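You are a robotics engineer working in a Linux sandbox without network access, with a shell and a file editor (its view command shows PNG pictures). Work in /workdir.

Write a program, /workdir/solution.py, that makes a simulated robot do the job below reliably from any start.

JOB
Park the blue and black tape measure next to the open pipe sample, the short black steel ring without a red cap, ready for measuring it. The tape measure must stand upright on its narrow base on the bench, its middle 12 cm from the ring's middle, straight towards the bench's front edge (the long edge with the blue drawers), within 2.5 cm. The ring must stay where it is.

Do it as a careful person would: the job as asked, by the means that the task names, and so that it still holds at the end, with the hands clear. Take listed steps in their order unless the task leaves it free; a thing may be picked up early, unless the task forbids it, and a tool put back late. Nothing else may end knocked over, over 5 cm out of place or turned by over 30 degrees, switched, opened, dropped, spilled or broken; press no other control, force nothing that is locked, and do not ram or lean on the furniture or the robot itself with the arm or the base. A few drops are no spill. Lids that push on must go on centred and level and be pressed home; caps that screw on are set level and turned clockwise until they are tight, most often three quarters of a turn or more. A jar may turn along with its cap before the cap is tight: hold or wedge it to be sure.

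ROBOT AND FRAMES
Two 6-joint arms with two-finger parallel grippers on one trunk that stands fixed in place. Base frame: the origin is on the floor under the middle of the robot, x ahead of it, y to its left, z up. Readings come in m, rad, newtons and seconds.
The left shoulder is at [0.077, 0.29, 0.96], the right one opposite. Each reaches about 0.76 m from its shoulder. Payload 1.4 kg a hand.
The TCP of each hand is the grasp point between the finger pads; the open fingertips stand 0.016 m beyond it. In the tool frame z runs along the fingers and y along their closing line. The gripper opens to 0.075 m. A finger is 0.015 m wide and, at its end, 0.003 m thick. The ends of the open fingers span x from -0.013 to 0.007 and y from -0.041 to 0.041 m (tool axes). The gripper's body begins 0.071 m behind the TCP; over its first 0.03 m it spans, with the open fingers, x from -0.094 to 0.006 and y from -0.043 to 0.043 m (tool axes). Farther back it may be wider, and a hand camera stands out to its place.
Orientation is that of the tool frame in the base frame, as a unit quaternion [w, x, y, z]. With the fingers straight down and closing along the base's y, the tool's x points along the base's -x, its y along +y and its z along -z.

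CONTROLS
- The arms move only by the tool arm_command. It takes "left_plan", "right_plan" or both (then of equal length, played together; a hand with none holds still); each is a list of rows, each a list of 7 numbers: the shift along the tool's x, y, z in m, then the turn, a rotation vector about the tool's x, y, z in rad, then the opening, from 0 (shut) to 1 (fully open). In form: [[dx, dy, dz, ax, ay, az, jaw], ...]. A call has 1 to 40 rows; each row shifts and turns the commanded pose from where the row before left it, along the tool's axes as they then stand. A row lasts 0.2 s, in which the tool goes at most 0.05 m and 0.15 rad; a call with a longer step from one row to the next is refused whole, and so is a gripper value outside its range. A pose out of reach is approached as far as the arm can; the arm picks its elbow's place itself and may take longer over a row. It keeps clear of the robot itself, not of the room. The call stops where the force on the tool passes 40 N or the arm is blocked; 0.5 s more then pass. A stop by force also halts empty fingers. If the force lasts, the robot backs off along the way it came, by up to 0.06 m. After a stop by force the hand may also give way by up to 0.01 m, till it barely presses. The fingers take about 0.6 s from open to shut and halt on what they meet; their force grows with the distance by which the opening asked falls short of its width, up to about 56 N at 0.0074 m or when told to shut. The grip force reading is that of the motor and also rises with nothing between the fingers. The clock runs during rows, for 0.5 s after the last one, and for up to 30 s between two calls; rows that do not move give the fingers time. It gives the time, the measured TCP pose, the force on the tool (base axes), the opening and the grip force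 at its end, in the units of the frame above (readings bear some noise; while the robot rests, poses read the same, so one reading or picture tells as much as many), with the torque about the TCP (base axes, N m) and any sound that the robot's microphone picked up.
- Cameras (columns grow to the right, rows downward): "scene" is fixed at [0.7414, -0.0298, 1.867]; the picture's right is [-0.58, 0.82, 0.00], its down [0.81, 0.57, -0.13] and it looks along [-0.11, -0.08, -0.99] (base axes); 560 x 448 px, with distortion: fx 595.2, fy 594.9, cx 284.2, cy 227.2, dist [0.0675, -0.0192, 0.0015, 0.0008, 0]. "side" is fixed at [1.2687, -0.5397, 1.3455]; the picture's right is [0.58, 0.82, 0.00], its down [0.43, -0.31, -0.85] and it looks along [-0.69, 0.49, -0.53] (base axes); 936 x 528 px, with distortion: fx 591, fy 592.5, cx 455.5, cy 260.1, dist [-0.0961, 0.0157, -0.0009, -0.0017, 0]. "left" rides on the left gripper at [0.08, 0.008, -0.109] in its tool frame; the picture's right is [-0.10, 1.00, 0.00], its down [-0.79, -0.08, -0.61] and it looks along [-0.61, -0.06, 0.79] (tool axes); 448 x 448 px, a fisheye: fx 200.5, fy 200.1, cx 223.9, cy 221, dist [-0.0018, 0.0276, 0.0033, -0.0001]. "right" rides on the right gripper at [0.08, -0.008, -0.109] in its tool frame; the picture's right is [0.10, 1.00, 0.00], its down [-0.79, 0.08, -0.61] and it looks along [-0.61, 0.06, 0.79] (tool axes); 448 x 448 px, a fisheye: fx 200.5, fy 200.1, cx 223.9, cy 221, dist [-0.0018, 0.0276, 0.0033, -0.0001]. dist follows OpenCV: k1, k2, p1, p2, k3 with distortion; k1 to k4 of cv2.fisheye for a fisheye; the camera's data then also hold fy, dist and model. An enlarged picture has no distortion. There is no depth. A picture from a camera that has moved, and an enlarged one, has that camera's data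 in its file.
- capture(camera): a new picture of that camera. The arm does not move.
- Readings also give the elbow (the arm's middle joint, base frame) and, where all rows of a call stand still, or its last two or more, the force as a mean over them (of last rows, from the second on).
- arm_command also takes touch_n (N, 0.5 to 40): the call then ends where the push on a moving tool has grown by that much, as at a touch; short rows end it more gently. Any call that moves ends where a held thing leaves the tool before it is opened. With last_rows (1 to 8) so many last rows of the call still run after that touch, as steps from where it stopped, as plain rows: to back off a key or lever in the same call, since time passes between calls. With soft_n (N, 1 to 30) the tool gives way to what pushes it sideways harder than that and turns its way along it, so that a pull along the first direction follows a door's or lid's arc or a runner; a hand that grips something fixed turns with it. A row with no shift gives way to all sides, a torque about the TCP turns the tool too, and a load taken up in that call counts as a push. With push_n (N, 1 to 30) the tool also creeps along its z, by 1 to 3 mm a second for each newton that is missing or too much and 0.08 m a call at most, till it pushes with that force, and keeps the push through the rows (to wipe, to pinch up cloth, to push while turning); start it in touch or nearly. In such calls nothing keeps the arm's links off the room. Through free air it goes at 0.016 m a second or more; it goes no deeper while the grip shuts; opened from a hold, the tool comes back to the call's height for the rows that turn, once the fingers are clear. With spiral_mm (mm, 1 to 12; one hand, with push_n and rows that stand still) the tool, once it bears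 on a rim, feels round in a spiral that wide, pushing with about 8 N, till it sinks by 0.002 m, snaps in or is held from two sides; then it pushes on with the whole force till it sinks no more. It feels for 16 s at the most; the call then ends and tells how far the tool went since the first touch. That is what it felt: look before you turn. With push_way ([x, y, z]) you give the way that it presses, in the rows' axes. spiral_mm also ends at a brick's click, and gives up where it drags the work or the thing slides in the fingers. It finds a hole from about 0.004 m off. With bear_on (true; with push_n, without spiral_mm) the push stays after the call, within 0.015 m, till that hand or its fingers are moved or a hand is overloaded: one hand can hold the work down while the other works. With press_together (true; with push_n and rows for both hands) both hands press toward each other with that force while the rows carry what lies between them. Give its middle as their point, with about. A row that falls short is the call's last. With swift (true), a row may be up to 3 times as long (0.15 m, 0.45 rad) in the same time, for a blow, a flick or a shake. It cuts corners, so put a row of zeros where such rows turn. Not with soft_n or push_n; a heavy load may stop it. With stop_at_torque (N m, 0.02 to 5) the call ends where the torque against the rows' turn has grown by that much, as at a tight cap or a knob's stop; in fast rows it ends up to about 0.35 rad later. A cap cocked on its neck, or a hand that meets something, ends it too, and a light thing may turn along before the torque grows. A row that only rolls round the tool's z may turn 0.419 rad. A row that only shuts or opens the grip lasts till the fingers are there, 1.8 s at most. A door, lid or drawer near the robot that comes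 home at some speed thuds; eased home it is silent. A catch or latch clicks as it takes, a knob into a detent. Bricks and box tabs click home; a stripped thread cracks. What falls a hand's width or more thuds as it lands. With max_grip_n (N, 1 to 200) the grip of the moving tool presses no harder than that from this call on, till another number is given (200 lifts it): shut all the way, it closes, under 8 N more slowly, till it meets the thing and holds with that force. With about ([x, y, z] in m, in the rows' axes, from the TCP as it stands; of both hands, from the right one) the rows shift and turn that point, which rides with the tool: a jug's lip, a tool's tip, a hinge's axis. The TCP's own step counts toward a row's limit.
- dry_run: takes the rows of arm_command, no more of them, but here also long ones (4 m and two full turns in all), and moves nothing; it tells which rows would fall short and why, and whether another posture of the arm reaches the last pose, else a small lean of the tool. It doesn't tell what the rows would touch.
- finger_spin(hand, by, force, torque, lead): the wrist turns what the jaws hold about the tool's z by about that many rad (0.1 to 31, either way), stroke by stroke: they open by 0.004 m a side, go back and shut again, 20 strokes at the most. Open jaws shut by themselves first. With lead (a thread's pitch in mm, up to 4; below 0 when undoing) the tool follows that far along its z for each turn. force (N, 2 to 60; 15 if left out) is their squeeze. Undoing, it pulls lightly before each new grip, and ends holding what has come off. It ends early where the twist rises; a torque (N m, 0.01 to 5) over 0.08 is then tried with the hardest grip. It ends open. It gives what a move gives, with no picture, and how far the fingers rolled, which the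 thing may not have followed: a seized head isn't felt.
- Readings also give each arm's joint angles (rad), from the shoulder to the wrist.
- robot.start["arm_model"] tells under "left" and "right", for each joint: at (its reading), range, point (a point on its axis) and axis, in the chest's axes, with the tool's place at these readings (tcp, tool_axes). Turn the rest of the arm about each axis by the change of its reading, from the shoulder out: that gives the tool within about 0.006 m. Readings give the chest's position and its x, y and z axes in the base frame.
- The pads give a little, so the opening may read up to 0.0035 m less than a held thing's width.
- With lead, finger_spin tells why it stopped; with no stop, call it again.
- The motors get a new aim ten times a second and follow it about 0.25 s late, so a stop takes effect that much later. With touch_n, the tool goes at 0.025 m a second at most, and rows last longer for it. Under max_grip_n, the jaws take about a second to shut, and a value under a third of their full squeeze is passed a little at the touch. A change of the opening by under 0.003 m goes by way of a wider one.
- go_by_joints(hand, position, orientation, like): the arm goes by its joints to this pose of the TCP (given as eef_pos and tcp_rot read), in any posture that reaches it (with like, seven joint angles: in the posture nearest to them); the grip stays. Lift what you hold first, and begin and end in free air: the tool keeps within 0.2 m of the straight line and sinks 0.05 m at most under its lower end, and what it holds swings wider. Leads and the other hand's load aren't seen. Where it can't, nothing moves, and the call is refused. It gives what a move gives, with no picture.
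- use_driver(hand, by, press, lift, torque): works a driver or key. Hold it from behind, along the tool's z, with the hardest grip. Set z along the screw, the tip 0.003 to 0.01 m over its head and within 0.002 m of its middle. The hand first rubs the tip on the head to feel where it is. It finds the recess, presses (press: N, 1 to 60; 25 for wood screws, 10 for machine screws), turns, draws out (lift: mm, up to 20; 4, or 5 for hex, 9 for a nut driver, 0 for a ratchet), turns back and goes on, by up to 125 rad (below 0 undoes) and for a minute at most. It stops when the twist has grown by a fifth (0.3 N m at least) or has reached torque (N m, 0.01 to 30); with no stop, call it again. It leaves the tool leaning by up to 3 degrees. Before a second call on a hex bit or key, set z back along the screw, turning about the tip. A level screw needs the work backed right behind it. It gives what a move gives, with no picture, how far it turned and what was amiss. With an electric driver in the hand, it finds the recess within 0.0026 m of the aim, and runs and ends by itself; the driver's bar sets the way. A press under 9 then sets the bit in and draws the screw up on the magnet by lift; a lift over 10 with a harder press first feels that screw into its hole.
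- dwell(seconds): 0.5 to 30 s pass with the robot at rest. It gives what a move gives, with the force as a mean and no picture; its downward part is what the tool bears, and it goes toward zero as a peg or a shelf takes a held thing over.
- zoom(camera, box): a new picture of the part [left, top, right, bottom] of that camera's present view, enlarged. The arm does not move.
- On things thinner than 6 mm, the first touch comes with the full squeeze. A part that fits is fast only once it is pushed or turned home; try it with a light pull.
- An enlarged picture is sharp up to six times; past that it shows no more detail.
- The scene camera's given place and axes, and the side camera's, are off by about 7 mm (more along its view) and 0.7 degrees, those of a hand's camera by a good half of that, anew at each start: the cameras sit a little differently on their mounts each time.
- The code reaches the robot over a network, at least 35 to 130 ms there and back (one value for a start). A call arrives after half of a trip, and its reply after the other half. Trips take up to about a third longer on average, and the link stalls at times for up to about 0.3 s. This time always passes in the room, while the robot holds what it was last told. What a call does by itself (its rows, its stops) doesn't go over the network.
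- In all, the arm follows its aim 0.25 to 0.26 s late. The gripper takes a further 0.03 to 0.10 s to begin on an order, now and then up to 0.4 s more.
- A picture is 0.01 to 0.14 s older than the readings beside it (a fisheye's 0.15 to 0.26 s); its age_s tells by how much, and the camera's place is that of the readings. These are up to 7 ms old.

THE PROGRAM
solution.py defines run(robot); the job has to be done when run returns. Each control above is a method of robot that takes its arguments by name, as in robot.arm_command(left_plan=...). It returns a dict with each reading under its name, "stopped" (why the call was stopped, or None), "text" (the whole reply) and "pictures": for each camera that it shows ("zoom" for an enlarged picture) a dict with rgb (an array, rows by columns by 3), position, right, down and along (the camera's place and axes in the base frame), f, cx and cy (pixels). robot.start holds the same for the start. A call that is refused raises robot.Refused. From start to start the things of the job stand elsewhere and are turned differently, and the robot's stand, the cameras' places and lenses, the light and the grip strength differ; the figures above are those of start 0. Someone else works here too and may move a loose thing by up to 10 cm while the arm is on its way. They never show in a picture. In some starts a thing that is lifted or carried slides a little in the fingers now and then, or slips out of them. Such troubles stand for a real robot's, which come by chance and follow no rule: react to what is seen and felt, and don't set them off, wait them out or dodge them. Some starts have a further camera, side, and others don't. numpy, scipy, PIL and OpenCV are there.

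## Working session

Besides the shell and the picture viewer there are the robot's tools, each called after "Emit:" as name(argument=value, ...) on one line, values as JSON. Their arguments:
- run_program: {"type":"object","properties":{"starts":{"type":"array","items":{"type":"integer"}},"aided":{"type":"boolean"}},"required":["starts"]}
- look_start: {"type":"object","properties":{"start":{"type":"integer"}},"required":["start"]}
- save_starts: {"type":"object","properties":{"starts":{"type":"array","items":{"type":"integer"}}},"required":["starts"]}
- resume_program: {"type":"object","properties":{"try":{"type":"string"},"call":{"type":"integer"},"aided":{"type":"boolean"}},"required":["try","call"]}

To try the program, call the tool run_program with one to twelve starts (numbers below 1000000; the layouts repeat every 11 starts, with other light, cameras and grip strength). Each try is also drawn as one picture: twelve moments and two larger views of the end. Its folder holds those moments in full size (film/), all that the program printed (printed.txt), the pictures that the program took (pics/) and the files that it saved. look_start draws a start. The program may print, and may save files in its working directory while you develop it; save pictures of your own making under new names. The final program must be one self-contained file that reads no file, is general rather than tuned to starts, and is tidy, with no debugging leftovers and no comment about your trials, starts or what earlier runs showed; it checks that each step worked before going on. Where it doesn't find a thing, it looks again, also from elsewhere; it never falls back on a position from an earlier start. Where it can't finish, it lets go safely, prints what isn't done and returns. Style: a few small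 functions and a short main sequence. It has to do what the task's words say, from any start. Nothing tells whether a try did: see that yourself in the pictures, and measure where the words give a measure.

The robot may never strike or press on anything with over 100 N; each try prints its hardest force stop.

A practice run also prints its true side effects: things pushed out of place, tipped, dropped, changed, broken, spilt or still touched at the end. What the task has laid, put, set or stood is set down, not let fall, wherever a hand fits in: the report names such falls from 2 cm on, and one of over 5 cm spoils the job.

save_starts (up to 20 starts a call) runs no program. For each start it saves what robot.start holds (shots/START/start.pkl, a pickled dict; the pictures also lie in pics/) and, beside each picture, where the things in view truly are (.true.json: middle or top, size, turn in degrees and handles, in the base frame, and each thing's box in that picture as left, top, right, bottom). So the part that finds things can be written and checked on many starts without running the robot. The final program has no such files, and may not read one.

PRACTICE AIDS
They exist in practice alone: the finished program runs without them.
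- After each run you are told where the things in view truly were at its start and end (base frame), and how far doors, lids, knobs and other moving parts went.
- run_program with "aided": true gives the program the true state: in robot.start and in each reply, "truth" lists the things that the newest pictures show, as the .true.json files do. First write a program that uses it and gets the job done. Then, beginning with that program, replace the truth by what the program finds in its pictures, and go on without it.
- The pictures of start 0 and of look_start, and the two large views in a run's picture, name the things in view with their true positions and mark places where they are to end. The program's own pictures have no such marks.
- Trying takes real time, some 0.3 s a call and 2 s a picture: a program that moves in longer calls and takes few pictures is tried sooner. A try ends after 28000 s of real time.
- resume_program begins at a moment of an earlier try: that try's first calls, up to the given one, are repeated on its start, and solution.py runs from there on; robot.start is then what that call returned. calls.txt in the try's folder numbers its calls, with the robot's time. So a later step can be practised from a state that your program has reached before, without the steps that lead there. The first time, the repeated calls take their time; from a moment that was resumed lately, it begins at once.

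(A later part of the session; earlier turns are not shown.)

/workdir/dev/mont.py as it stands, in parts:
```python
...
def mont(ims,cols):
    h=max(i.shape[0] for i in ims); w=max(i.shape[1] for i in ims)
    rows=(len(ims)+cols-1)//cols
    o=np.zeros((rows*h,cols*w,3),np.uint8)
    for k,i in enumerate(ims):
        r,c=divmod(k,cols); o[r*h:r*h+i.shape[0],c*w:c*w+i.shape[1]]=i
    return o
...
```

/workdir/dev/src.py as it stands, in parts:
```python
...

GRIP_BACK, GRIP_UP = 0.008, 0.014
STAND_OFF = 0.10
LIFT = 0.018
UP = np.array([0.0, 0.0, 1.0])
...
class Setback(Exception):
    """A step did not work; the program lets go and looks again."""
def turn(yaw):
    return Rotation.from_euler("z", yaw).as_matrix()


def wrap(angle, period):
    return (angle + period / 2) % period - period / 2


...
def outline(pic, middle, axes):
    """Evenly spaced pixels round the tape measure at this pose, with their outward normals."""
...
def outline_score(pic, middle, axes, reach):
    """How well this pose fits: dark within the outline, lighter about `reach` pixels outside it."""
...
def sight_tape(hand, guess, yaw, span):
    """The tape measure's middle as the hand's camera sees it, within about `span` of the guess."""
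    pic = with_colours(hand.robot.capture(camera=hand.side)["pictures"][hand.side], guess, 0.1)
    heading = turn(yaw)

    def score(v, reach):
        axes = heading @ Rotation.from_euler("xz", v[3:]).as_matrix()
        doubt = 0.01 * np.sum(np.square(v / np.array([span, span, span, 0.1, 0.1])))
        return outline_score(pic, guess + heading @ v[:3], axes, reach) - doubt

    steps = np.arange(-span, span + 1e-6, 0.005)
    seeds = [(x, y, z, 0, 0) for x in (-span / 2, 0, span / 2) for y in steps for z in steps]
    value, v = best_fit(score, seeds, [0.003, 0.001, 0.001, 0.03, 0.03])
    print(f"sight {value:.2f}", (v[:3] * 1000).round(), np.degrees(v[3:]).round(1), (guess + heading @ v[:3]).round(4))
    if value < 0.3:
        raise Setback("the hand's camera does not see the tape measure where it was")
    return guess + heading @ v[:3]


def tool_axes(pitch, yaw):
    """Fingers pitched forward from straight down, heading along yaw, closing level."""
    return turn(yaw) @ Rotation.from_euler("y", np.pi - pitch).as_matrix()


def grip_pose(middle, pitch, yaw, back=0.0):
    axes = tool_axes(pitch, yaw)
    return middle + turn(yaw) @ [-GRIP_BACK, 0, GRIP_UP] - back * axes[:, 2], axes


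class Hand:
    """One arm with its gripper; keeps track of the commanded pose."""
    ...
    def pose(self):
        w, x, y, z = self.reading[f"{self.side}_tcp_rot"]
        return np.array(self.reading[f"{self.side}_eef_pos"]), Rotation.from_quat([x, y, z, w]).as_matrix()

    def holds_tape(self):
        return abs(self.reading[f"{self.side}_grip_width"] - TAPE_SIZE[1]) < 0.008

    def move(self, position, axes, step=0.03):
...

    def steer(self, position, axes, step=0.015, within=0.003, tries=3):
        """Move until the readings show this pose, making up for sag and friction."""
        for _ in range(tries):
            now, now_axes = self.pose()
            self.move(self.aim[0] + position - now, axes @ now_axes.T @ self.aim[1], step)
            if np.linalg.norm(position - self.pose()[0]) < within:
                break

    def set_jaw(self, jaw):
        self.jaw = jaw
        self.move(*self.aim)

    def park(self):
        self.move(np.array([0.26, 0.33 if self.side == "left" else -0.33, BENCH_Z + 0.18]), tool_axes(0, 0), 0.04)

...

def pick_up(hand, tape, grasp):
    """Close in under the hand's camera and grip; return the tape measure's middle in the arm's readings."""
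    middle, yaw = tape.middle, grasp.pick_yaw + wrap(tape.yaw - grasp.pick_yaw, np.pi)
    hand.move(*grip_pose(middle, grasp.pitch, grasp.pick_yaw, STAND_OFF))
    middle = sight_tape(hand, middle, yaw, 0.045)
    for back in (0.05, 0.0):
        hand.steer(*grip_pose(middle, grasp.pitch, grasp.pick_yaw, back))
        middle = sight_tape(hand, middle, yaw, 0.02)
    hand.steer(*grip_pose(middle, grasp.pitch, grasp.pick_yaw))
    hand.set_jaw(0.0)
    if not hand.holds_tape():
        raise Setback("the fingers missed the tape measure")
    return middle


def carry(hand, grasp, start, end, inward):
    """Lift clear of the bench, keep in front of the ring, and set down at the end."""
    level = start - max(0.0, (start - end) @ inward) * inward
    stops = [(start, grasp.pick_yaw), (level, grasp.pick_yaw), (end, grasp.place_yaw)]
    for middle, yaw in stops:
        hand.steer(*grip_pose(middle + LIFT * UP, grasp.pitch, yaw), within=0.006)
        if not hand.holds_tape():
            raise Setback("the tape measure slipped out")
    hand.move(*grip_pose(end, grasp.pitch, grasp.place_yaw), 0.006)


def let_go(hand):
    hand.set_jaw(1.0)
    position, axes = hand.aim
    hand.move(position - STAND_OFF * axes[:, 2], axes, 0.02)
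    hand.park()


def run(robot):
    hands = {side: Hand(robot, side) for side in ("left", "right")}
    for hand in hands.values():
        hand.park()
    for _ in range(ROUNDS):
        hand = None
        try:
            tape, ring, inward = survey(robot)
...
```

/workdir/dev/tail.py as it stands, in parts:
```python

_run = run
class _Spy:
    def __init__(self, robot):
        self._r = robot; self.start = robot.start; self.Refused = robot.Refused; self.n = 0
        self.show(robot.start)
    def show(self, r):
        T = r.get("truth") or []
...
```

View /workdir/runs/005_start0/film.png

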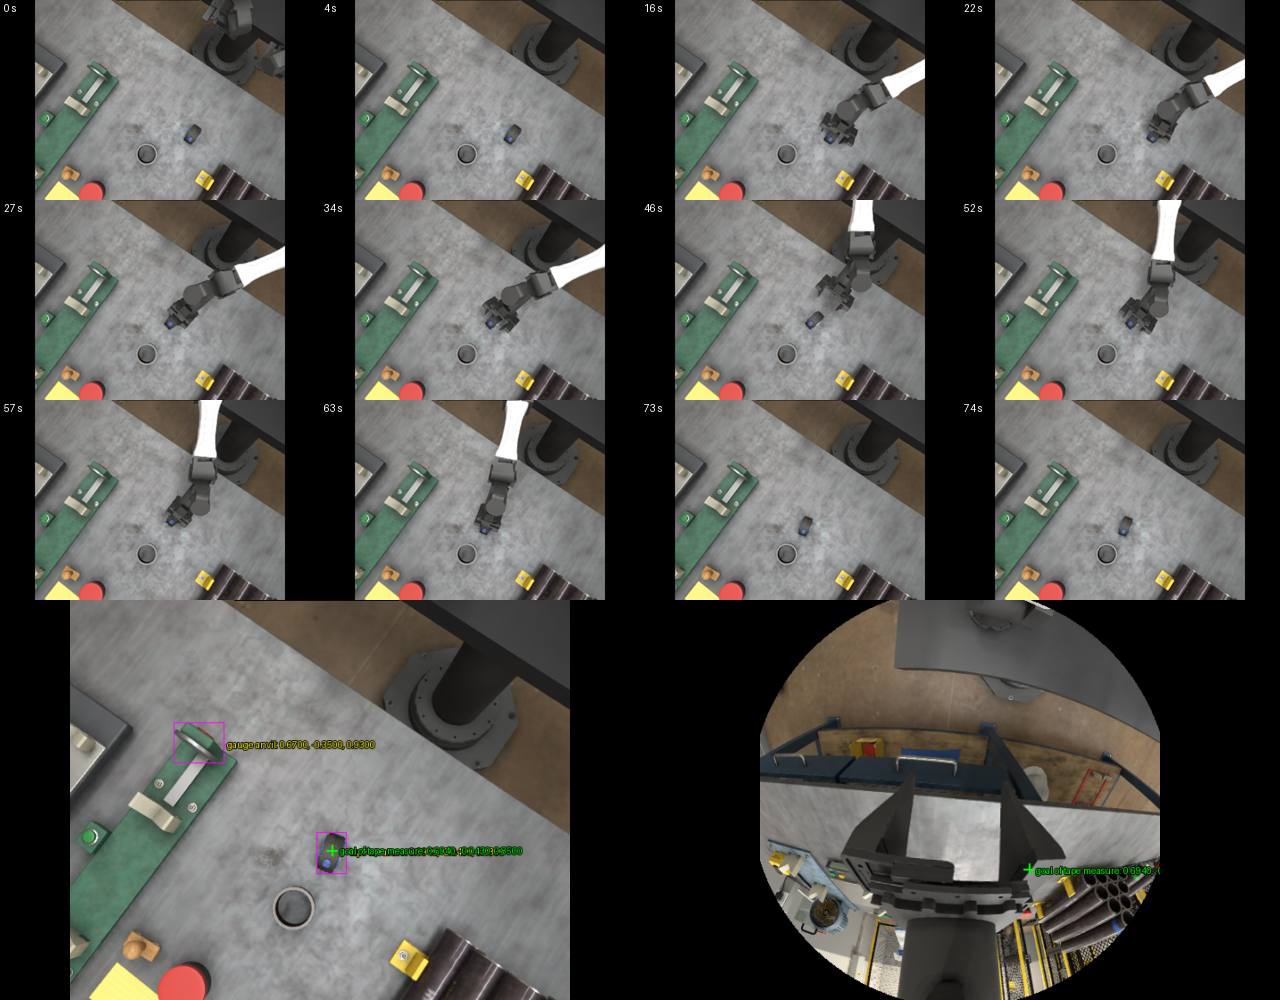

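```bash
cd /workdir; cat > dev/exp.py <<'E'

def run(robot):
    np.set_printoptions(precision=1, suppress=True, linewidth=200)
    h=Hand(robot,'right'); h.park()
    def rep(tag,r=None):
        if r is not None:
            if 'right_eef_pos' not in r: print(tag,'no readings',list(r)); return
            h.reading=r
        p,R=h.pose(); T=[t for t in h.reading.get('truth') or [] if t['name']=='tape measure']
        print(f"{tag:10s} t{h.reading['time']}",(p-h.aim[0])*1000,np.degrees(Rotation.from_matrix(R@h.aim[1].T).as_rotvec()),h.reading['right_joint angles'],(T[0]['centre'],T[0]['foot_top_z'][0]) if T else '')
    def watch(tag):
        rep(tag)
        for i in range(3): rep('  dwell',robot.dwell(seconds=0.5))
        h.move(*h.aim); rep('  zero')
    c=np.array([0.655,-0.031,0.883]); P=np.radians(55)
    c=np.array(robot.start['truth'][0]['centre'])
    g=np.array([0.66,-0.08,0.93])
    h.move(*grip_pose(g,P,0,0.1)); watch('far')
    rep('capture',robot.capture(camera='right'))
    h.move(*grip_pose(g,P,0,0.05),0.015); watch('mid')
    h.move(*grip_pose(g,P,0,0.0),0.015); watch('at')
    h.move(*grip_pose(g+[-0.004,0,0.002],P,0,0.0),0.015); watch('nudge')
    h.move(*grip_pose(g+[0.0,0,0.002],P,0,0.0),0.015); watch('nudge')
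    h.move(*grip_pose(c,P,0,0.1)); watch('far')
    h.move(*grip_pose(c,P,0,0.0),0.015); watch('grip')
    h.set_jaw(0.0); watch('shut')
    h.move(*grip_pose(c+0.04*UP,P,0,0.0),0.015); watch('lift')
    rep('capture',robot.capture(camera='right'))
    h.move(*grip_pose(c+[0.04,-0.1,0.04],P,0.2,0.0),0.015); watch('carry')
    rep('capture',robot.capture(camera='right'))
    h.move(*grip_pose(c+[0.0,0,0.04],P,0.0,0.0),0.007); watch('slow')
    rep('capture',robot.capture(camera='right'))
    h.move(*grip_pose(c,P,0,0.0),0.006); watch('down')
    let_go(h)
E
cat dev/src.py dev/exp.py > solution.py
```

```text
(no output)
```

Emit:
run_program(starts=[2], aided=true)

```text
start 2: the program ran to its end; ended at 76 s after 68 calls; force stops 0; side effects: none; picture: runs/006_start2/film.png
truly, at the start (base frame, m): tape measure middle [0.608, 0.002, 0.883], turned 0.0 degrees; checking bench top top [0.765, -0.12, 0.85], turned -90.0 degrees; gauge anvil middle [0.62, -0.4, 0.93], slid to -0.0 (shut 0.0, open 0.062)
truly, at the end (base frame, m): tape measure middle [0.611, -0.01, 0.883], turned 2.0 degrees; checking bench top top [0.765, -0.12, 0.85], turned -90.0 degrees; gauge anvil middle [0.62, -0.4, 0.93], slid to -0.0 (shut 0.0, open 0.062); left bench drawer middle [0.501, -0.445, 0.679], slid to 0.0 (shut 0.0, open 0.34)
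truly, parts that move: gauge anvil slides from 0 (shut) to 62 (open) mm: -0 at the start, -0 to -0 on the way, -0 at the end; left bench drawer slides from 0 (shut) to 340 (open) mm: 0 at the start, 0 to 0 on the way, 0 at the end
3.2  0.2] [0.616, 0.857, 0.0, 1.065, 0.421, 2.054, 0.391] ([0.595, 0.0, 0.898], 0.859)
  dwell    t50.1 [ -9.   -2.9 -20.9] [-1.4  3.2  0.3] [0.616, 0.857, 0.0, 1.065, 0.421, 2.054, 0.391] ([0.595, 0.0, 0.898], 0.859)
  zero     t50.9 [ -9.   -2.9 -20.8] [-1.4  3.2  0.3] [0.614, 0.857, 0.0, 1.065, 0.421, 2.054, 0.391] ([0.595, 0.0, 0.898], 0.859)
capture no readings ['stopped', 'text', 'taken', 'truth', 'pictures']
carry      t53.1 [ -6.9   3.5 -22. ] [-0.5  3.2  0.3] [0.37, 0.759, 0.0, 1.264, 0.222, 1.7, 0.106] ([0.638, -0.091, 0.885], 0.85)
  dwell    t54.1 [ -6.9   3.4 -21.9] [-0.4  3.2  0.1] [0.37, 0.759, 0.0, 1.264, 0.222, 1.7, 0.106] ([0.638, -0.091, 0.885], 0.85)
  dwell    t55.2 [ -6.9   3.3 -21.9] [-0.4  3.2  0.1] [0.37, 0.759, 0.0, 1.264, 0.222, 1.7, 0.106] ([0.638, -0.091, 0.885], 0.85)
  dwell    t56.2 [ -6.9   3.2 -21.9] [-0.4  3.2  0.1] [0.37, 0.759, 0.0, 1.264, 0.222, 1.7, 0.106] ([0.638, -0.091, 0.885], 0.85)
  zero     t56.9 [ -6.9   3.2 -21.9] [-0.4  3.2  0.1] [0.368, 0.759, 0.0, 1.264, 0.222, 1.7, 0.106] ([0.638, -0.091, 0.885], 0.85)
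capture no readings ['stopped', 'text', 'taken', 'truth', 'pictures']
slow       t60.7 [-2.4 -4.6 -4.3] [-0.7  1.   0. ] [0.609, 0.836, 0.0, 1.059, 0.401, 2.054, 0.379] ([0.599, -0.01, 0.887], 0.85)
  dwell    t61.8 [-2.4 -4.5 -4.2] [-0.7  1.   0. ] [0.609, 0.836, 0.0, 1.059, 0.401, 2.054, 0.379] ([0.599, -0.01, 0.887], 0.85)
  dwell    t62.8 [-2.4 -4.4 -4.2] [-0.7  1.   0. ] [0.609, 0.836, 0.0, 1.059, 0.401, 2.054, 0.379] ([0.599, -0.01, 0.887], 0.85)
  dwell    t63.9 [-2.4 -4.4 -4.2] [-0.7  1.   0. ] [0.609, 0.838, 0.0, 1.059, 0.401, 2.054, 0.379] ([0.599, -0.01, 0.886], 0.85)
  zero     t64.6 [-2.4 -4.4 -4.2] [-0.7  1.   0. ] [0.609, 0.838, 0.0, 1.059, 0.401, 2.054, 0.379] ([0.599, -0.01, 0.886], 0.85)
capture no readings ['stopped', 'text', 'taken', 'truth', 'pictures']
down       t66.7 [ 9.2  0.1 32.9] [ 1.1 -3.7 -1.1] [0.613, 0.84, 0.0, 1.122, 0.248, 2.089, 0.377] ([0.611, -0.004, 0.886], 0.85)
  dwell    t67.8 [ 9.2  0.1 33. ] [ 1.1 -3.7 -1.1] [0.613, 0.84, 0.0, 1.122, 0.248, 2.089, 0.377] ([0.611, -0.004, 0.886], 0.85)
  dwell    t68.9 [ 9.3  0.1 33. ] [ 1.1 -3.8 -1.1] [0.613, 0.84, 0.0, 1.124, 0.248, 2.089, 0.377] ([0.611, -0.004, 0.886], 0.85)
  dwell    t69.9 [ 9.3  0.1 33. ] [ 1.2 -3.8 -1.1] [0.613, 0.84, 0.0, 1.124, 0.246, 2.089, 0.377] ([0.611, -0.004, 0.886], 0.85)
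  zero     t70.7 [ 9.3  0.1 33. ] [ 1.2 -3.8 -1.1] [0.613, 0.84, 0.0, 1.124, 0.246, 2.089, 0.377] ([0.611, -0.004, 0.886], 0.85)
```

```bash
cd /workdir; awk '!/dwell/ || (++n%3==1)' runs/006_start2/printed.txt | cut -c1-150; head -30 runs/006_start2/calls.txt | cut -c1-200 | tail -8
```

```text
far        t5.1 [-3.  -1.4  1.6] [ 0.1  0.3 -0.4] [0.504, 0.487, 0.0, 1.372, 0.393, 1.979, 0.314] ([0.608, 0.002, 0.883], 0.85)
  dwell    t6.2 [-2.7 -1.2  1.1] [ 0.1  0.3 -0.2] [0.504, 0.489, 0.0, 1.37, 0.393, 1.979, 0.314] ([0.608, 0.002, 0.883], 0.85)
  zero     t9.0 [-2.6 -1.1  1.2] [ 0.1  0.3 -0.2] [0.504, 0.489, 0.0, 1.368, 0.393, 1.979, 0.314] ([0.608, 0.002, 0.883], 0.85)
capture no readings ['stopped', 'text', 'taken', 'truth', 'pictures']
mid        t10.4 [-4.   0.7  2.6] [-0.3 -0.  -0.4] [0.469, 0.649, 0.0, 1.232, 0.358, 1.958, 0.286] ([0.608, 0.002, 0.883], 0.85)
  dwell    t11.5 [-3.9  0.6  2.5] [-0.3 -0.  -0.4] [0.469, 0.649, 0.0, 1.232, 0.358, 1.958, 0.286] ([0.608, 0.002, 0.883], 0.85)
  zero     t14.3 [-3.7  0.6  2.7] [-0.2 -0.  -0.4] [0.469, 0.649, 0.0, 1.232, 0.358, 1.958, 0.286] ([0.608, 0.002, 0.883], 0.85)
at         t15.7 [-0.8  1.9  6.1] [ 0.3 -0.8 -0.4] [0.435, 0.838, 0.0, 1.021, 0.354, 1.929, 0.262] ([0.608, 0.002, 0.883], 0.85)
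  dwell    t16.7 [-0.8  1.8  6.2] [ 0.3 -0.9 -0.4] [0.435, 0.838, 0.0, 1.021, 0.354, 1.929, 0.264] ([0.608, 0.002, 0.883], 0.85)
  zero     t19.6 [-0.6  1.7  6.3] [ 0.3 -0.9 -0.4] [0.435, 0.838, 0.0, 1.021, 0.354, 1.929, 0.262] ([0.608, 0.002, 0.883], 0.85)
nudge      t20.3 [1.4 2.4 0.4] [ 0.1 -0.4 -0.4] [0.436, 0.838, 0.0, 1.031, 0.354, 1.93, 0.264] ([0.608, 0.002, 0.883], 0.85)
  dwell    t21.3 [1.6 1.8 0.4] [ 0.1 -0.4 -0.4] [0.435, 0.838, 0.0, 1.031, 0.354, 1.929, 0.264] ([0.608, 0.002, 0.883], 0.85)
  zero     t24.2 [1.6 1.8 0.4] [ 0.1 -0.4 -0.4] [0.435, 0.838, 0.0, 1.031, 0.354, 1.929, 0.264] ([0.608, 0.002, 0.883], 0.85)
nudge      t24.9 [-0.1  1.9  6.1] [ 0.3 -0.8 -0.3] [0.435, 0.84, 0.0, 1.009, 0.363, 1.929, 0.262] ([0.608, 0.002, 0.883], 0.85)
  dwell    t26.0 [-0.1  2.   6.2] [ 0.2 -0.9 -0.4] [0.435, 0.84, 0.0, 1.009, 0.363, 1.929, 0.262] ([0.608, 0.002, 0.883], 0.85)
  zero     t28.8 [0.  1.9 6.2] [ 0.2 -0.9 -0.4] [0.435, 0.841, 0.0, 1.009, 0.363, 1.929, 0.262] ([0.608, 0.002, 0.883], 0.85)
far        t30.5 [ 1.9  1.3 -5.7] [-0.2  0.3  0.3] [0.714, 0.567, 0.0, 1.45, 0.304, 2.131, 0.457] ([0.601, 0.008, 0.883], 0.85)
  dwell    t31.6 [ 1.7  1.6 -6. ] [-0.1  0.3  0.5] [0.714, 0.567, 0.0, 1.45, 0.304, 2.131, 0.457] ([0.601, 0.008, 0.883], 0.85)
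  zero     t34.4 [ 1.6  1.5 -6. ] [-0.2  0.3  0.3] [0.714, 0.567, 0.0, 1.45, 0.304, 2.131, 0.457] ([0.601, 0.008, 0.883], 0.85)
grip       t36.4 [-3.6  0.2  3.3] [ 0.1 -0.1 -0.2] [0.618, 0.855, 0.0, 1.169, 0.255, 2.068, 0.391] ([0.601, 0.008, 0.883], 0.85)
  dwell    t37.4 [-3.6  0.1  3.5] [ 0.1 -0.1 -0.2] [0.618, 0.855, 0.0, 1.169, 0.255, 2.068, 0.391] ([0.601, 0.008, 0.883], 0.85)
  zero     t40.3 [-3.4  0.1  3.5] [ 0.2 -0.1 -0.2] [0.618, 0.855, 0.0, 1.169, 0.255, 2.068, 0.391] ([0.601, 0.008, 0.883], 0.85)
shut       t41.9 [-1.2  1.9  5.5] [ 0.6 -0.5 -0.2] [0.618, 0.859, 0.0, 1.161, 0.251, 2.065, 0.393] ([0.604, 0.005, 0.885], 0.85)
  dwell    t43.0 [-1.1  1.9  5.5] [ 0.6 -0.5 -0.2] [0.618, 0.859, 0.0, 1.161, 0.251, 2.065, 0.393] ([0.604, 0.005, 0.885], 0.85)
  zero     t45.8 [-1.1  2.   5.5] [ 0.6 -0.5 -0.2] [0.618, 0.859, 0.0, 1.159, 0.251, 2.065, 0.393] ([0.604, 0.005, 0.885], 0.85)
lift       t46.9 [ -9.2  -2.9 -21. ] [-1.5  3.2  0.2] [0.616, 0.857, 0.0, 1.065, 0.421, 2.054, 0.391] ([0.595, 0.0, 0.897], 0.859)
  dwell    t48.0 [ -9.1  -2.9 -21. ] [-1.5  3.2  0.2] [0.616, 0.857, 0.0, 1.065, 0.421, 2.054, 0.391] ([0.595, 0.0, 0.898], 0.859)
  zero     t50.9 [ -9.   -2.9 -20.8] [-1.4  3.2  0.3] [0.614, 0.857, 0.0, 1.065, 0.421, 2.054, 0.391] ([0.595, 0.0, 0.898], 0.859)
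capture no readings ['stopped', 'text', 'taken', 'truth', 'pictures']
carry      t53.1 [ -6.9   3.5 -22. ] [-0.5  3.2  0.3] [0.37, 0.759, 0.0, 1.264, 0.222, 1.7, 0.106] ([0.638, -0.091, 0.885], 0.85)
  dwell    t54.1 [ -6.9   3.4 -21.9] [-0.4  3.2  0.1] [0.37, 0.759, 0.0, 1.264, 0.222, 1.7, 0.106] ([0.638, -0.091, 0.885], 0.85)
  zero     t56.9 [ -6.9   3.2 -21.9] [-0.4  3.2  0.1] [0.368, 0.759, 0.0, 1.264, 0.222, 1.7, 0.106] ([0.638, -0.091, 0.885], 0.85)
capture no readings ['stopped', 'text', 'taken', 'truth', 'pictures']
slow       t60.7 [-2.4 -4.6 -4.3] [-0.7  1.   0. ] [0.609, 0.836, 0.0, 1.059, 0.401, 2.054, 0.379] ([0.599, -0.01, 0.887], 0.85)
  dwell    t61.8 [-2.4 -4.5 -4.2] [-0.7  1.   0. ] [0.609, 0.836, 0.0, 1.059, 0.401, 2.054, 0.379] ([0.599, -0.01, 0.887], 0.85)
  zero     t64.6 [-2.4 -4.4 -4.2] [-0.7  1.   0. ] [0.609, 0.838, 0.0, 1.059, 0.401, 2.054, 0.379] ([0.599, -0.01, 0.886], 0.85)
capture no readings ['stopped', 'text', 'taken', 'truth', 'pictures']
down       t66.7 [ 9.2  0.1 32.9] [ 1.1 -3.7 -1.1] [0.613, 0.84, 0.0, 1.122, 0.248, 2.089, 0.377] ([0.611, -0.004, 0.886], 0.85)
  dwell    t67.8 [ 9.2  0.1 33. ] [ 1.1 -3.7 -1.1] [0.613, 0.84, 0.0, 1.122, 0.248, 2.089, 0.377] ([0.611, -0.004, 0.886], 0.85)
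  zero     t70.7 [ 9.3  0.1 33. ] [ 1.2 -3.8 -1.1] [0.613, 0.84, 0.0, 1.124, 0.246, 2.089, 0.377] ([0.611, -0.004, 0.886], 0.85)
23 24.9 s arm_command
24 26.0 s dwell
25 27.0 s dwell
26 28.1 s dwell
27 28.8 s arm_command
28 30.5 s arm_command
29 31.6 s dwell
30 32.6 s dwell
```

```bash
cd /workdir; cat > dev/ov.py <<'E'
import sys,json,glob,re,cv2,numpy as np
sys.path.insert(0,'dev'); import src as S; from mont import mont
def load(n):
    P={k:(np.array(v) if isinstance(v,list) else v) for k,v in json.load(open(n[:-4]+'.json')).items()}
    P['rgb']=cv2.imread(n)[:,:,::-1].copy(); return P
def draw(P,middle,axes,half=75,k=3,txt=''):
    pts,_=S.outline(P,middle,axes); c=pts.mean(0).round().astype(int)
    im=cv2.copyMakeBorder(P['rgb'],half,half,half,half,0)[c[1]:c[1]+2*half,c[0]:c[0]+2*half,::-1]
    im=cv2.resize((255*(im/255.)**0.7).astype(np.uint8),None,fx=k,fy=k,interpolation=cv2.INTER_CUBIC)
    for p in (pts-c+half+0.5)*k-0.5: cv2.circle(im,tuple(p.round().astype(int)),1,(0,255,0),-1)
    cv2.putText(im,txt,(3,14),0,0.45,(0,255,255),1)
    return im
if __name__=='__main__':
    ims=[]
    for d in sys.argv[1:]:
        L=open(d+'/printed.txt').read().split('\n')
        for i,l in enumerate(L):
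            if l.startswith('sight'):
                n,cam=re.search(r"#(\d+) capture \{'camera': '(\w+)'",L[i-2]).groups()
                v=[np.array(x.split(),float) for x in re.findall(r'\[([^\]]*)\]',l)]
                P=load(f'{d}/pics/{int(n):03d}_{cam}.png')
                ims.append(draw(P,v[2],S.Rotation.from_euler('xz',np.radians(v[1])).as_matrix(),txt=l[:45]))
    cv2.imwrite('dev/m1.png',mont(ims,3))
E
python3 dev/ov.py runs/005_start2 runs/005_start4
```

```text
Traceback (most recent call last):
  File "/workdir/dev/ov.py", line 21, in <module>
    P=load(f'{d}/pics/{int(n):03d}_{cam}.png')
  File "/workdir/dev/ov.py", line 4, in load
    P={k:(np.array(v) if isinstance(v,list) else v) for k,v in json.load(open(n[:-4]+'.json')).items()}
                                                                         ~~~~^^^^^^^^^^^^^^^^
FileNotFoundError: [Errno 2] No such file or directory: 'runs/005_start2/pics/005_right.json'
```

View /workdir/dev/m1.png

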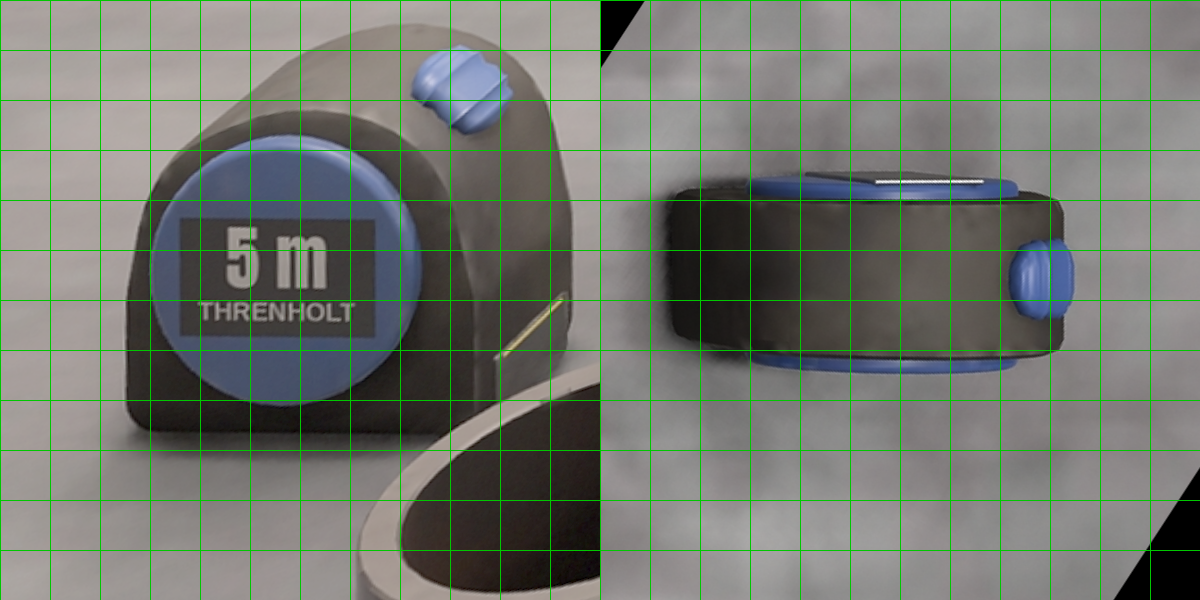

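```bash
cd /workdir; ls runs/005_start2/pics | grep png | tr '\n' ' '; head -8 runs/005_start2/calls.txt; python3 - <<'E'
s=open('dev/ov.py').read()
s=s.replace("P=load(f'{d}/pics/{int(n):03d}_{cam}.png')","k=sum(' capture ' in x for x in L[:i]); P=load(sorted(f for f in glob.glob(d+'/pics/*.png') if '/000_' not in f)[k-1+sum('T tape' in x and ' capture ' not in y for y,x in zip(L[:i],L[1:i]))])")
open('dev/ov.py','w').write(s)
E
python3 dev/ov.py runs/005_start2 runs/005_start4
```

```text
000_left.png 000_right.png 000_scene.png 000_side.png 003_scene.png 006_right.png 010_right.png 013_right.png 017_right.png 019_right.png 021_right.png 024_right.png 026_right.png 028_right.png 030_right.png 033_right.png 038_scene.png 1 1.8 s arm_command
2 3.5 s arm_command
3 3.6 s capture
4 9.6 s arm_command
5 9.7 s capture
6 11.6 s arm_command
7 12.6 s arm_command
8 13.3 s arm_command
```

```bash
cd /workdir; python3 - <<'E'
s=open('dev/ov.py').read()
s=s.replace("[k-1+sum('T tape' in x and ' capture ' not in y for y,x in zip(L[:i],L[1:i]))]","[k-1+sum('T tape' in x and ' capture ' not in y for y,x in zip(L[:i],L[1:i]))]")
open('dev/ov.py','w').write(s)
E
python3 dev/ov.py runs/005_start2 runs/005_start4
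```

```text
(no output)
```

View /workdir/dev/m1.png

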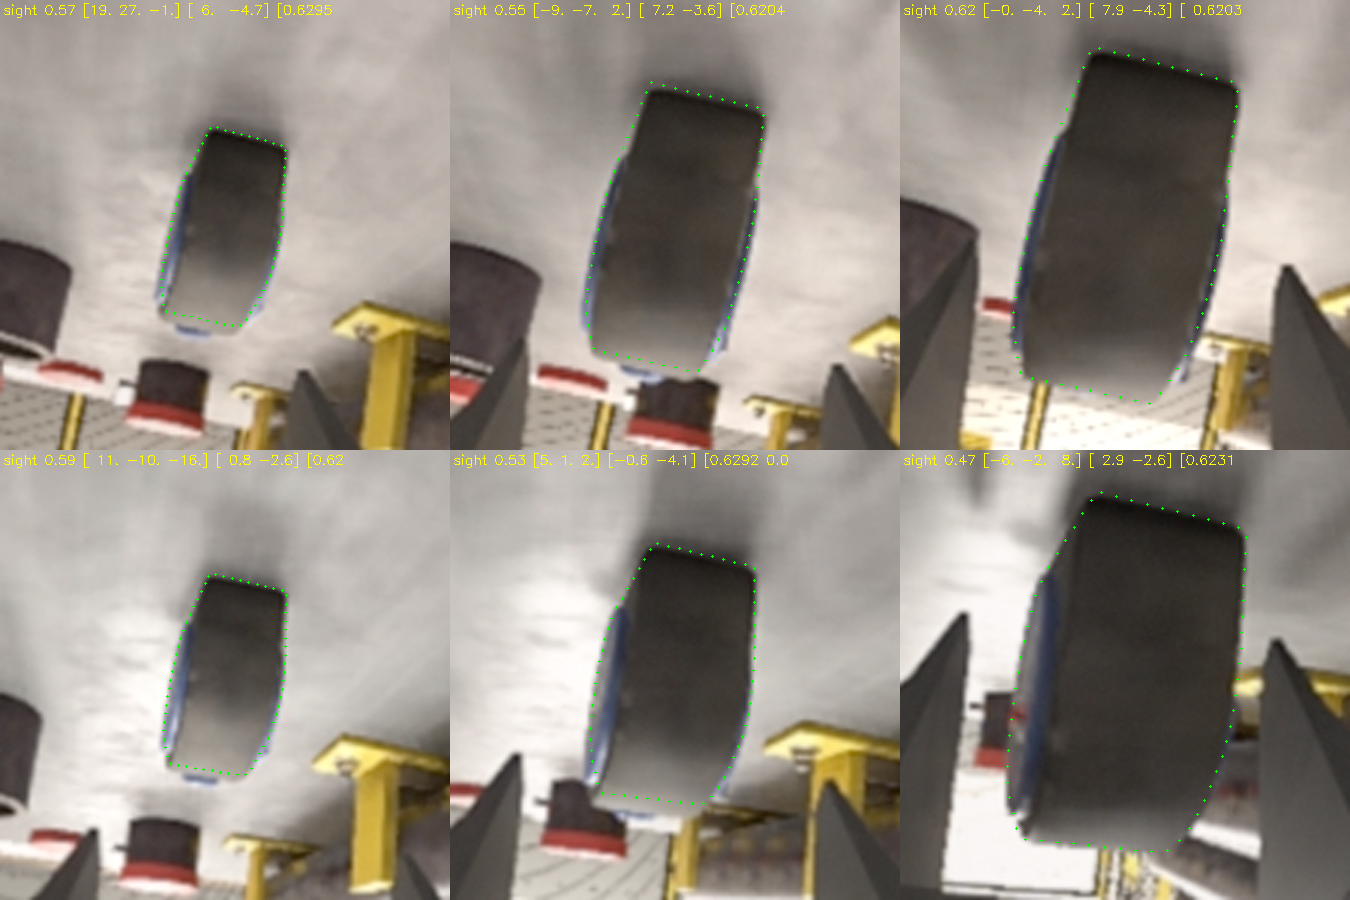

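```bash
cd /workdir; python3 - <<'E'
s=open('dev/src.py').read()
a=s.index("    def steer("); b=s.index("    def set_jaw")
s=s[:a]+'''    def steer(self, position, axes):
        """Move to this pose, then make up once for what sag and friction leave over."""
        self.move(position, axes, 0.015)
        short = position - self.pose()[0]
        if np.linalg.norm(short) > 0.008:
            self.move(position + 0.7 * short, axes)

'''+s[b:]
a=s.index("def pick_up("); b=s.index("def let_go")
s=s[:a]+'''def pick_up(hand, tape, grasp):
    """Close in under the hand's camera and grip; return the tape measure's middle in the arm's readings."""
    middle, yaw = tape.middle, grasp.pick_yaw + wrap(tape.yaw - grasp.pick_yaw, np.pi)
    hand.move(*grip_pose(middle, grasp.pitch, grasp.pick_yaw, STAND_OFF))
    middle = sight_tape(hand, middle, yaw, 0.045)
    for back in (0.05, 0.0):
        hand.steer(*grip_pose(middle, grasp.pitch, grasp.pick_yaw, back))
        middle = sight_tape(hand, middle, yaw, 0.02)
    target = grip_pose(middle, grasp.pitch, grasp.pick_yaw)
    print("grip miss", ((hand.pose()[0] - target[0]) * 1000).round())
    if np.linalg.norm(target[0] - hand.pose()[0]) > 0.01:
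        hand.steer(*target)
    hand.set_jaw(0.0)
    if not hand.holds_tape():
        raise Setback("the fingers missed the tape measure")
    return middle


def carry(hand, grasp, start, end, inward):
    """Lift clear of the bench, keep in front of the ring, and set down at the end."""
    (position, axes), height = hand.aim, hand.pose()[0][2] + LIFT
    offset = turn(-grasp.pick_yaw) @ (hand.pose()[0] - start)
    for _ in range(3):
        short = height - hand.pose()[0][2]
        if short > 0.005:
            hand.move(hand.aim[0] + short * UP, axes, 0.01)
    raised = hand.aim[0] - position
    behind = (start - end) @ inward
    if behind > 0.02:
        hand.move(hand.aim[0] - behind * inward, axes, 0.008)
    position, axes = end + turn(grasp.place_yaw) @ offset, tool_axes(grasp.pitch, grasp.place_yaw)
    hand.move(position + raised, axes, 0.008)
    if not hand.holds_tape():
        raise Setback("the tape measure slipped out")
    for share in (0.6, 0.3, 0.0):
        hand.move(position + share * raised, axes, 0.006)
        if hand.pose()[0][2] > hand.aim[0][2] + 0.012:
            break


'''+s[b:]
s=s.replace('''    print(f"sight {value:.2f}", (v[:3] * 1000).round(), np.degrees(v[3:]).round(1), (guess + heading @ v[:3]).round(4))''','''    print(f"sight {value:.2f}", (v[:3] * 1000).round(), np.degrees(v[3:]).round(1), (guess + heading @ v[:3]).round(4))''')
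s=s.replace("return outline_score(pic, guess + heading @ v[:3], axes, reach) - doubt","return outline_score(pic, guess + heading @ v[:3], DARK_SHARE * axes, reach) - doubt")
s=s.replace("GRIP_BACK, GRIP_UP = 0.008, 0.014","DARK_SHARE = 0.96\n\nGRIP_BACK, GRIP_UP = 0.004, 0.012")
open('dev/src.py','w').write(s)
t=open('dev/tail.py').read()
t=t.replace("_run = run\n","_run = run\n_log = open('log.txt', 'w')\nimport builtins\ndef print(*a, **k):\n    builtins.print(*a, **k, file=_log, flush=True)\n")
open('dev/tail.py','w').write(t)
E
cat > dev/sum.py <<'E'
import sys,re,glob,numpy as np
RING={0:(.814,-.043),1:(.718,-.098),2:(.770,-.102),3:(.699,-.117),4:(.747,-.103),8:(.728,-.117),9:(.683,-.067)}
for d in sys.argv[1:]:
    L=open(d+'/log.txt').read().split('\n'); print('==',d); last=None; ring=None; out=[]
    for i,l in enumerate(L):
        m=re.search(r'T tape \[([^\]]*)\] (\S+) tilt (\d+) foot (\S+)',l)
        if m:
            c=np.array(m[1].split(','),float); foot=float(m[4])
            held=' w 0.03' in L[i-1] or ' w 0.02' in L[i-1]
            if held:
                p=np.array(re.search(r'\[([^\]]*)\]',L[i-1])[1].split(','),float)
                out.append(f'h{(foot-.85)*1000:.0f}/d{(p[2]-c[2])*1000:.0f}/t{m[3]}')
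            elif last is not None and np.linalg.norm(c-last)>0.008: out.append(f'MOVED{((c-last)*1000).round()} yaw{m[2]} tilt{m[3]}')
            last=c
        m=re.search(r'ring \[([^\]]*)\]',l)
        if m:
            r=np.array(m[1].split(','),float)
            if ring is not None and np.linalg.norm(r-ring)>0.002: out.append(f'RINGMOVED{((r-ring)*1000).round()}')
            ring=r
        if l.startswith('sight'):
            v=[np.array(x.split(),float) for x in re.findall(r'\[([^\]]*)\]',l)]
            out.append(f's{l[6:10]}{((v[2]-last)*1000).round().astype(int)}'.replace('  ',' '))
        elif l.startswith('Grasp'):
            n=re.findall(r'float64\(([^)]*)\)',l); out.append('\n  '+l[12]+' '+' '.join(f'{np.degrees(float(x)):.0f}' for x in n))
        elif l.startswith('survey'): out.append('S'+re.search(r'float\d+\((....)',l)[1])
        elif l and not l.startswith(' '): out.append('<'+l[:70]+'>')
    print(' ',' '.join(out))
    if ring is not None: print('   ring',ring[:2],'final err',((last-ring+[.12,0,0])[:2]*1000).round())
E
cat dev/src.py dev/tail.py > solution.py
```

```text
(no output)
```

Emit:
run_program(starts=[5,6,7,8,9,10,11,12,13,14,15,16], aided=true)

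```text
start 5: the program ran to its end; ended at 58 s after 57 calls; force stops 0; side effects: none; picture: runs/007_start5/film.png
truly, at the start (base frame, m): tape measure middle [0.613, 0.061, 0.883], turned 0.0 degrees; checking bench top top [0.765, -0.07, 0.85], turned -90.0 degrees; gauge anvil middle [0.62, -0.35, 0.93], slid to -0.0 (shut 0.0, open 0.062)
truly, at the end (base frame, m): tape measure middle [0.613, -0.067, 0.883], turned -2.0 degrees; checking bench top top [0.765, -0.07, 0.85], turned -90.0 degrees; gauge anvil middle [0.62, -0.35, 0.93], slid to -0.0 (shut 0.0, open 0.062); left bench drawer middle [0.501, -0.395, 0.679], slid to 0.0 (shut 0.0, open 0.34)
truly, parts that move: gauge anvil slides from 0 (shut) to 62 (open) mm: -0 at the start, -0 to -0 on the way, -0 at the end; left bench drawer slides from 0 (shut) to 340 (open) mm: 0 at the start, 0 to 0 on the way, 0 at the end; gauge power key slides from 0 (shut) to 4 (open) mm: -0 at the start, -0 to -0 on the way, -0 at the end

start 6: the program ran to its end; ended at 31 s after 27 calls; force stops 0; side effects: none; picture: runs/007_start6/film.png
truly, at the start (base frame, m): tape measure middle [0.604, -0.004, 0.883], turned 0.0 degrees; checking bench top top [0.765, -0.12, 0.85], turned -90.0 degrees; gauge anvil middle [0.62, -0.4, 0.93], slid to -0.0 (shut 0.0, open 0.062)
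truly, at the end (base frame, m): tape measure middle [0.623, -0.105, 0.883], turned 0.0 degrees; checking bench top top [0.765, -0.12, 0.85], turned -90.0 degrees; gauge anvil middle [0.62, -0.4, 0.93], slid to -0.0 (shut 0.0, open 0.062); left bench drawer middle [0.501, -0.445, 0.679], slid to 0.0 (shut 0.0, open 0.34)
truly, parts that move: gauge anvil slides from 0 (shut) to 62 (open) mm: -0 at the start, -0 to -0 on the way, -0 at the end; left bench drawer slides from 0 (shut) to 340 (open) mm: 0 at the start, 0 to 0 on the way, 0 at the end

start 7: the program ran to its end; ended at 31 s after 27 calls; force stops 0; side effects: none; picture: runs/007_start7/film.png
truly, at the start (base frame, m): tape measure middle [0.621, -0.008, 0.883], turned 0.0 degrees; checking bench top top [0.765, -0.12, 0.85], turned -90.0 degrees; gauge anvil middle [0.62, -0.4, 0.93], slid to -0.0 (shut 0.0, open 0.062)
truly, at the end (base frame, m): tape measure middle [0.629, -0.118, 0.883], turned -1.0 degrees; checking bench top top [0.765, -0.12, 0.85], turned -90.0 degrees; gauge anvil middle [0.62, -0.4, 0.93], slid to -0.0 (shut 0.0, open 0.062); left bench drawer middle [0.501, -0.445, 0.679], slid to 0.0 (shut 0.0, open 0.34)
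truly, parts that move: gauge anvil slides from 0 (shut) to 62 (open) mm: -0 at the start, -0 to -0 on the way, -0 at the end; left bench drawer slides from 0 (shut) to 340 (open) mm: 0 at the start, 0 to 0 on the way, 0 at the end; gauge power key slides from 0 (shut) to 4 (open) mm: -0 at the start, -0 to -0 on the way, -0 at the end

start 8: the program ran to its end; ended at 31 s after 27 calls; force stops 0; side effects: none; picture: runs/007_start8/film.png
truly, at the start (base frame, m): tape measure middle [0.568, 0.019, 0.883], turned 0.0 degrees; checking bench top top [0.715, -0.12, 0.85], turned -90.0 degrees; gauge anvil middle [0.57, -0.4, 0.93], slid to -0.0 (shut 0.0, open 0.062)
truly, at the end (base frame, m): tape measure middle [0.606, -0.11, 0.883], turned 2.0 degrees; checking bench top top [0.715, -0.12, 0.85], turned -90.0 degrees; gauge anvil middle [0.57, -0.4, 0.93], slid to -0.0 (shut 0.0, open 0.062); left bench drawer middle [0.451, -0.445, 0.679], slid to 0.0 (shut 0.0, open 0.34)
truly, parts that move: gauge anvil slides from 0 (shut) to 62 (open) mm: -0 at the start, -0 to -0 on the way, -0 at the end; left bench drawer slides from 0 (shut) to 340 (open) mm: 0 at the start, 0 to 0 on the way, 0 at the end; gauge power key slides from 0 (shut) to 4 (open) mm: -0 at the start, -0 to -0 on the way, -0 at the end

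start 9: the program ran to its end; ended at 31 s after 29 calls; force stops 0; side effects: none; picture: runs/007_start9/film.png
truly, at the start (base frame, m): tape measure middle [0.565, 0.055, 0.883], turned 0.0 degrees; checking bench top top [0.715, -0.07, 0.85], turned -90.0 degrees; gauge anvil middle [0.57, -0.35, 0.93], slid to -0.0 (shut 0.0, open 0.062); pipe sample ring middle [0.683, -0.067, 0.88], turned -90.0 degrees; left bench drawer middle [0.451, -0.395, 0.679], slid to 0.0 (shut 0.0, open 0.34)
truly, at the end (base frame, m): tape measure middle [0.561, -0.056, 0.883], turned 2.0 degrees; checking bench top top [0.715, -0.07, 0.85], turned -90.0 degrees; gauge anvil middle [0.57, -0.35, 0.93], slid to -0.0 (shut 0.0, open 0.062); left bench drawer middle [0.451, -0.395, 0.679], slid to 0.0 (shut 0.0, open 0.34)
truly, parts that move: gauge anvil slides from 0 (shut) to 62 (open) mm: -0 at the start, -0 to -0 on the way, -0 at the end; left bench drawer slides from 0 (shut) to 340 (open) mm: 0 at the start, 0 to 0 on the way, 0 at the end

start 10: the program ran to its end; ended at 60 s after 56 calls; force stops 0; side effects: none; picture: runs/007_start10/film.png
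truly, at the start (base frame, m): tape measure middle [0.651, 0.054, 0.883], turned 0.0 degrees; checking bench top top [0.815, -0.07, 0.85], turned -90.0 degrees
truly, at the end (base frame, m): tape measure middle [0.674, -0.079, 0.883], turned 15.0 degrees; checking bench top top [0.815, -0.07, 0.85], turned -90.0 degrees; gauge anvil middle [0.67, -0.35, 0.93], slid to -0.0 (shut 0.0, open 0.062)
truly, parts that move: gauge anvil slides from 0 (shut) to 62 (open) mm: -0 at the start, -0 to -0 on the way, -0 at the end; left bench drawer slides from 0 (shut) to 340 (open) mm: 0 at the start, 0 to 0 on the way, 0 at the end; gauge power key slides from 0 (shut) to 4 (open) mm: -0 at the start, -0 to -0 on the way, -0 at the end

start 11: the program ran to its end; ended at 192 s after 197 calls; force stops 0; side effects: none; picture: runs/007_start11/film.png
truly, at the start (base frame, m): tape measure middle [0.66, 0.054, 0.883], turned 0.0 degrees; checking bench top top [0.815, -0.07, 0.85], turned -90.0 degrees; gauge anvil middle [0.67, -0.35, 0.93], slid to -0.0 (shut 0.0, open 0.062)
truly, at the end (base frame, m): tape measure middle [0.672, -0.034, 0.883], turned -1.0 degrees; checking bench top top [0.815, -0.07, 0.85], turned -90.0 degrees
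truly, parts that move: gauge anvil slides from 0 (shut) to 62 (open) mm: -0 at the start, -0 to -0 on the way, -0 at the end; left bench drawer slides from 0 (shut) to 340 (open) mm: 0 at the start, 0 to 0 on the way, 0 at the end

start 12: the program ran to its end; ended at 59 s after 55 calls; force stops 0; side effects: none; picture: runs/007_start12/film.png
truly, at the start (base frame, m): tape measure middle [0.563, -0.005, 0.883], turned 0.0 degrees; checking bench top top [0.715, -0.12, 0.85], turned -90.0 degrees; gauge anvil middle [0.57, -0.4, 0.93], slid to -0.0 (shut 0.0, open 0.062)
truly, at the end (base frame, m): tape measure middle [0.596, -0.089, 0.883], turned 2.0 degrees; checking bench top top [0.715, -0.12, 0.85], turned -90.0 degrees; gauge anvil middle [0.57, -0.4, 0.93], slid to -0.0 (shut 0.0, open 0.062); left bench drawer middle [0.451, -0.445, 0.679], slid to 0.0 (shut 0.0, open 0.34)
truly, parts that move: gauge anvil slides from 0 (shut) to 62 (open) mm: -0 at the start, -0 to -0 on the way, -0 at the end; left bench drawer slides from 0 (shut) to 340 (open) mm: 0 at the start, 0 to 0 on the way, 0 at the end

start 13: the program ran to its end; ended at 57 s after 53 calls; force stops 0; side effects: none; picture: runs/007_start13/film.png
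truly, at the start (base frame, m): tape measure middle [0.608, 0.002, 0.883], turned 0.0 degrees; checking bench top top [0.765, -0.12, 0.85], turned -90.0 degrees; gauge anvil middle [0.62, -0.4, 0.93], slid to -0.0 (shut 0.0, open 0.062)
truly, at the end (base frame, m): tape measure middle [0.651, -0.098, 0.883], turned 3.0 degrees; checking bench top top [0.765, -0.12, 0.85], turned -90.0 degrees; gauge anvil middle [0.62, -0.4, 0.93], slid to -0.0 (shut 0.0, open 0.062); left bench drawer middle [0.501, -0.445, 0.679], slid to 0.0 (shut 0.0, open 0.34)
truly, parts that move: gauge anvil slides from 0 (shut) to 62 (open) mm: -0 at the start, -0 to -0 on the way, -0 at the end; left bench drawer slides from 0 (shut) to 340 (open) mm: 0 at the start, 0 to 0 on the way, 0 at the end

start 14: the program ran to its end; ended at 29 s after 27 calls; force stops 0; side effects: none; picture: runs/007_start14/film.png
truly, at the start (base frame, m): tape measure middle [0.572, -0.003, 0.883], turned 0.0 degrees; checking bench top top [0.715, -0.12, 0.85], turned -90.0 degrees; gauge anvil middle [0.57, -0.4, 0.93], slid to -0.0 (shut 0.0, open 0.062); pipe sample ring middle [0.699, -0.117, 0.88], turned -90.0 degrees
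truly, at the end (base frame, m): tape measure middle [0.579, -0.109, 0.883], turned 1.0 degrees; checking bench top top [0.715, -0.12, 0.85], turned -90.0 degrees; gauge anvil middle [0.57, -0.4, 0.93], slid to -0.0 (shut 0.0, open 0.062); left bench drawer middle [0.451, -0.445, 0.679], slid to 0.0 (shut 0.0, open 0.34)
truly, parts that move: gauge anvil slides from 0 (shut) to 62 (open) mm: -0 at the start, -0 to -0 on the way, -0 at the end; left bench drawer slides from 0 (shut) to 340 (open) mm: 0 at the start, 0 to 0 on the way, 0 at the end; gauge power key slides from 0 (shut) to 4 (open) mm: -0 at the start, -0 to -0 on the way, -0 at the end

start 15: the program ran to its end; ended at 32 s after 29 calls; force stops 0; side effects: none; picture: runs/007_start15/film.png
truly, at the start (base frame, m): tape measure middle [0.613, 0.021, 0.883], turned 0.0 degrees; checking bench top top [0.765, -0.12, 0.85], turned -90.0 degrees; gauge anvil middle [0.62, -0.4, 0.93], slid to -0.0 (shut 0.0, open 0.062)
truly, at the end (base frame, m): tape measure middle [0.625, -0.101, 0.883], turned 1.0 degrees; checking bench top top [0.765, -0.12, 0.85], turned -90.0 degrees; gauge anvil middle [0.62, -0.4, 0.93], slid to -0.0 (shut 0.0, open 0.062); left bench drawer middle [0.501, -0.445, 0.679], slid to 0.0 (shut 0.0, open 0.34)
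truly, parts that move: gauge anvil slides from 0 (shut) to 62 (open) mm: -0 at the start, -0 to -0 on the way, -0 at the end; left bench drawer slides from 0 (shut) to 340 (open) mm: 0 at the start, 0 to 0 on the way, 0 at the end

start 16: the program ran to its end; ended at 32 s after 28 calls; force stops 0; side effects: none; picture: runs/007_start16/film.png
truly, at the start (base frame, m): tape measure middle [0.613, 0.061, 0.883], turned 0.0 degrees; checking bench top top [0.765, -0.07, 0.85], turned -90.0 degrees; gauge anvil middle [0.62, -0.35, 0.93], slid to -0.0 (shut 0.0, open 0.062)
truly, at the end (base frame, m): tape measure middle [0.616, -0.069, 0.883], turned -3.0 degrees; checking bench top top [0.765, -0.07, 0.85], turned -90.0 degrees; gauge anvil middle [0.62, -0.35, 0.93], slid to -0.0 (shut 0.0, open 0.062); left bench drawer middle [0.501, -0.395, 0.679], slid to 0.0 (shut 0.0, open 0.34)
truly, parts that move: gauge anvil slides from 0 (shut) to 62 (open) mm: -0 at the start, -0 to -0 on the way, -0 at the end; left bench drawer slides from 0 (shut) to 340 (open) mm: 0 at the start, 0 to 0 on the way, 0 at the end; gauge power key slides from 0 (shut) to 4 (open) mm: -0 at the start, -0 to -0 on the way, -0 at the end
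```

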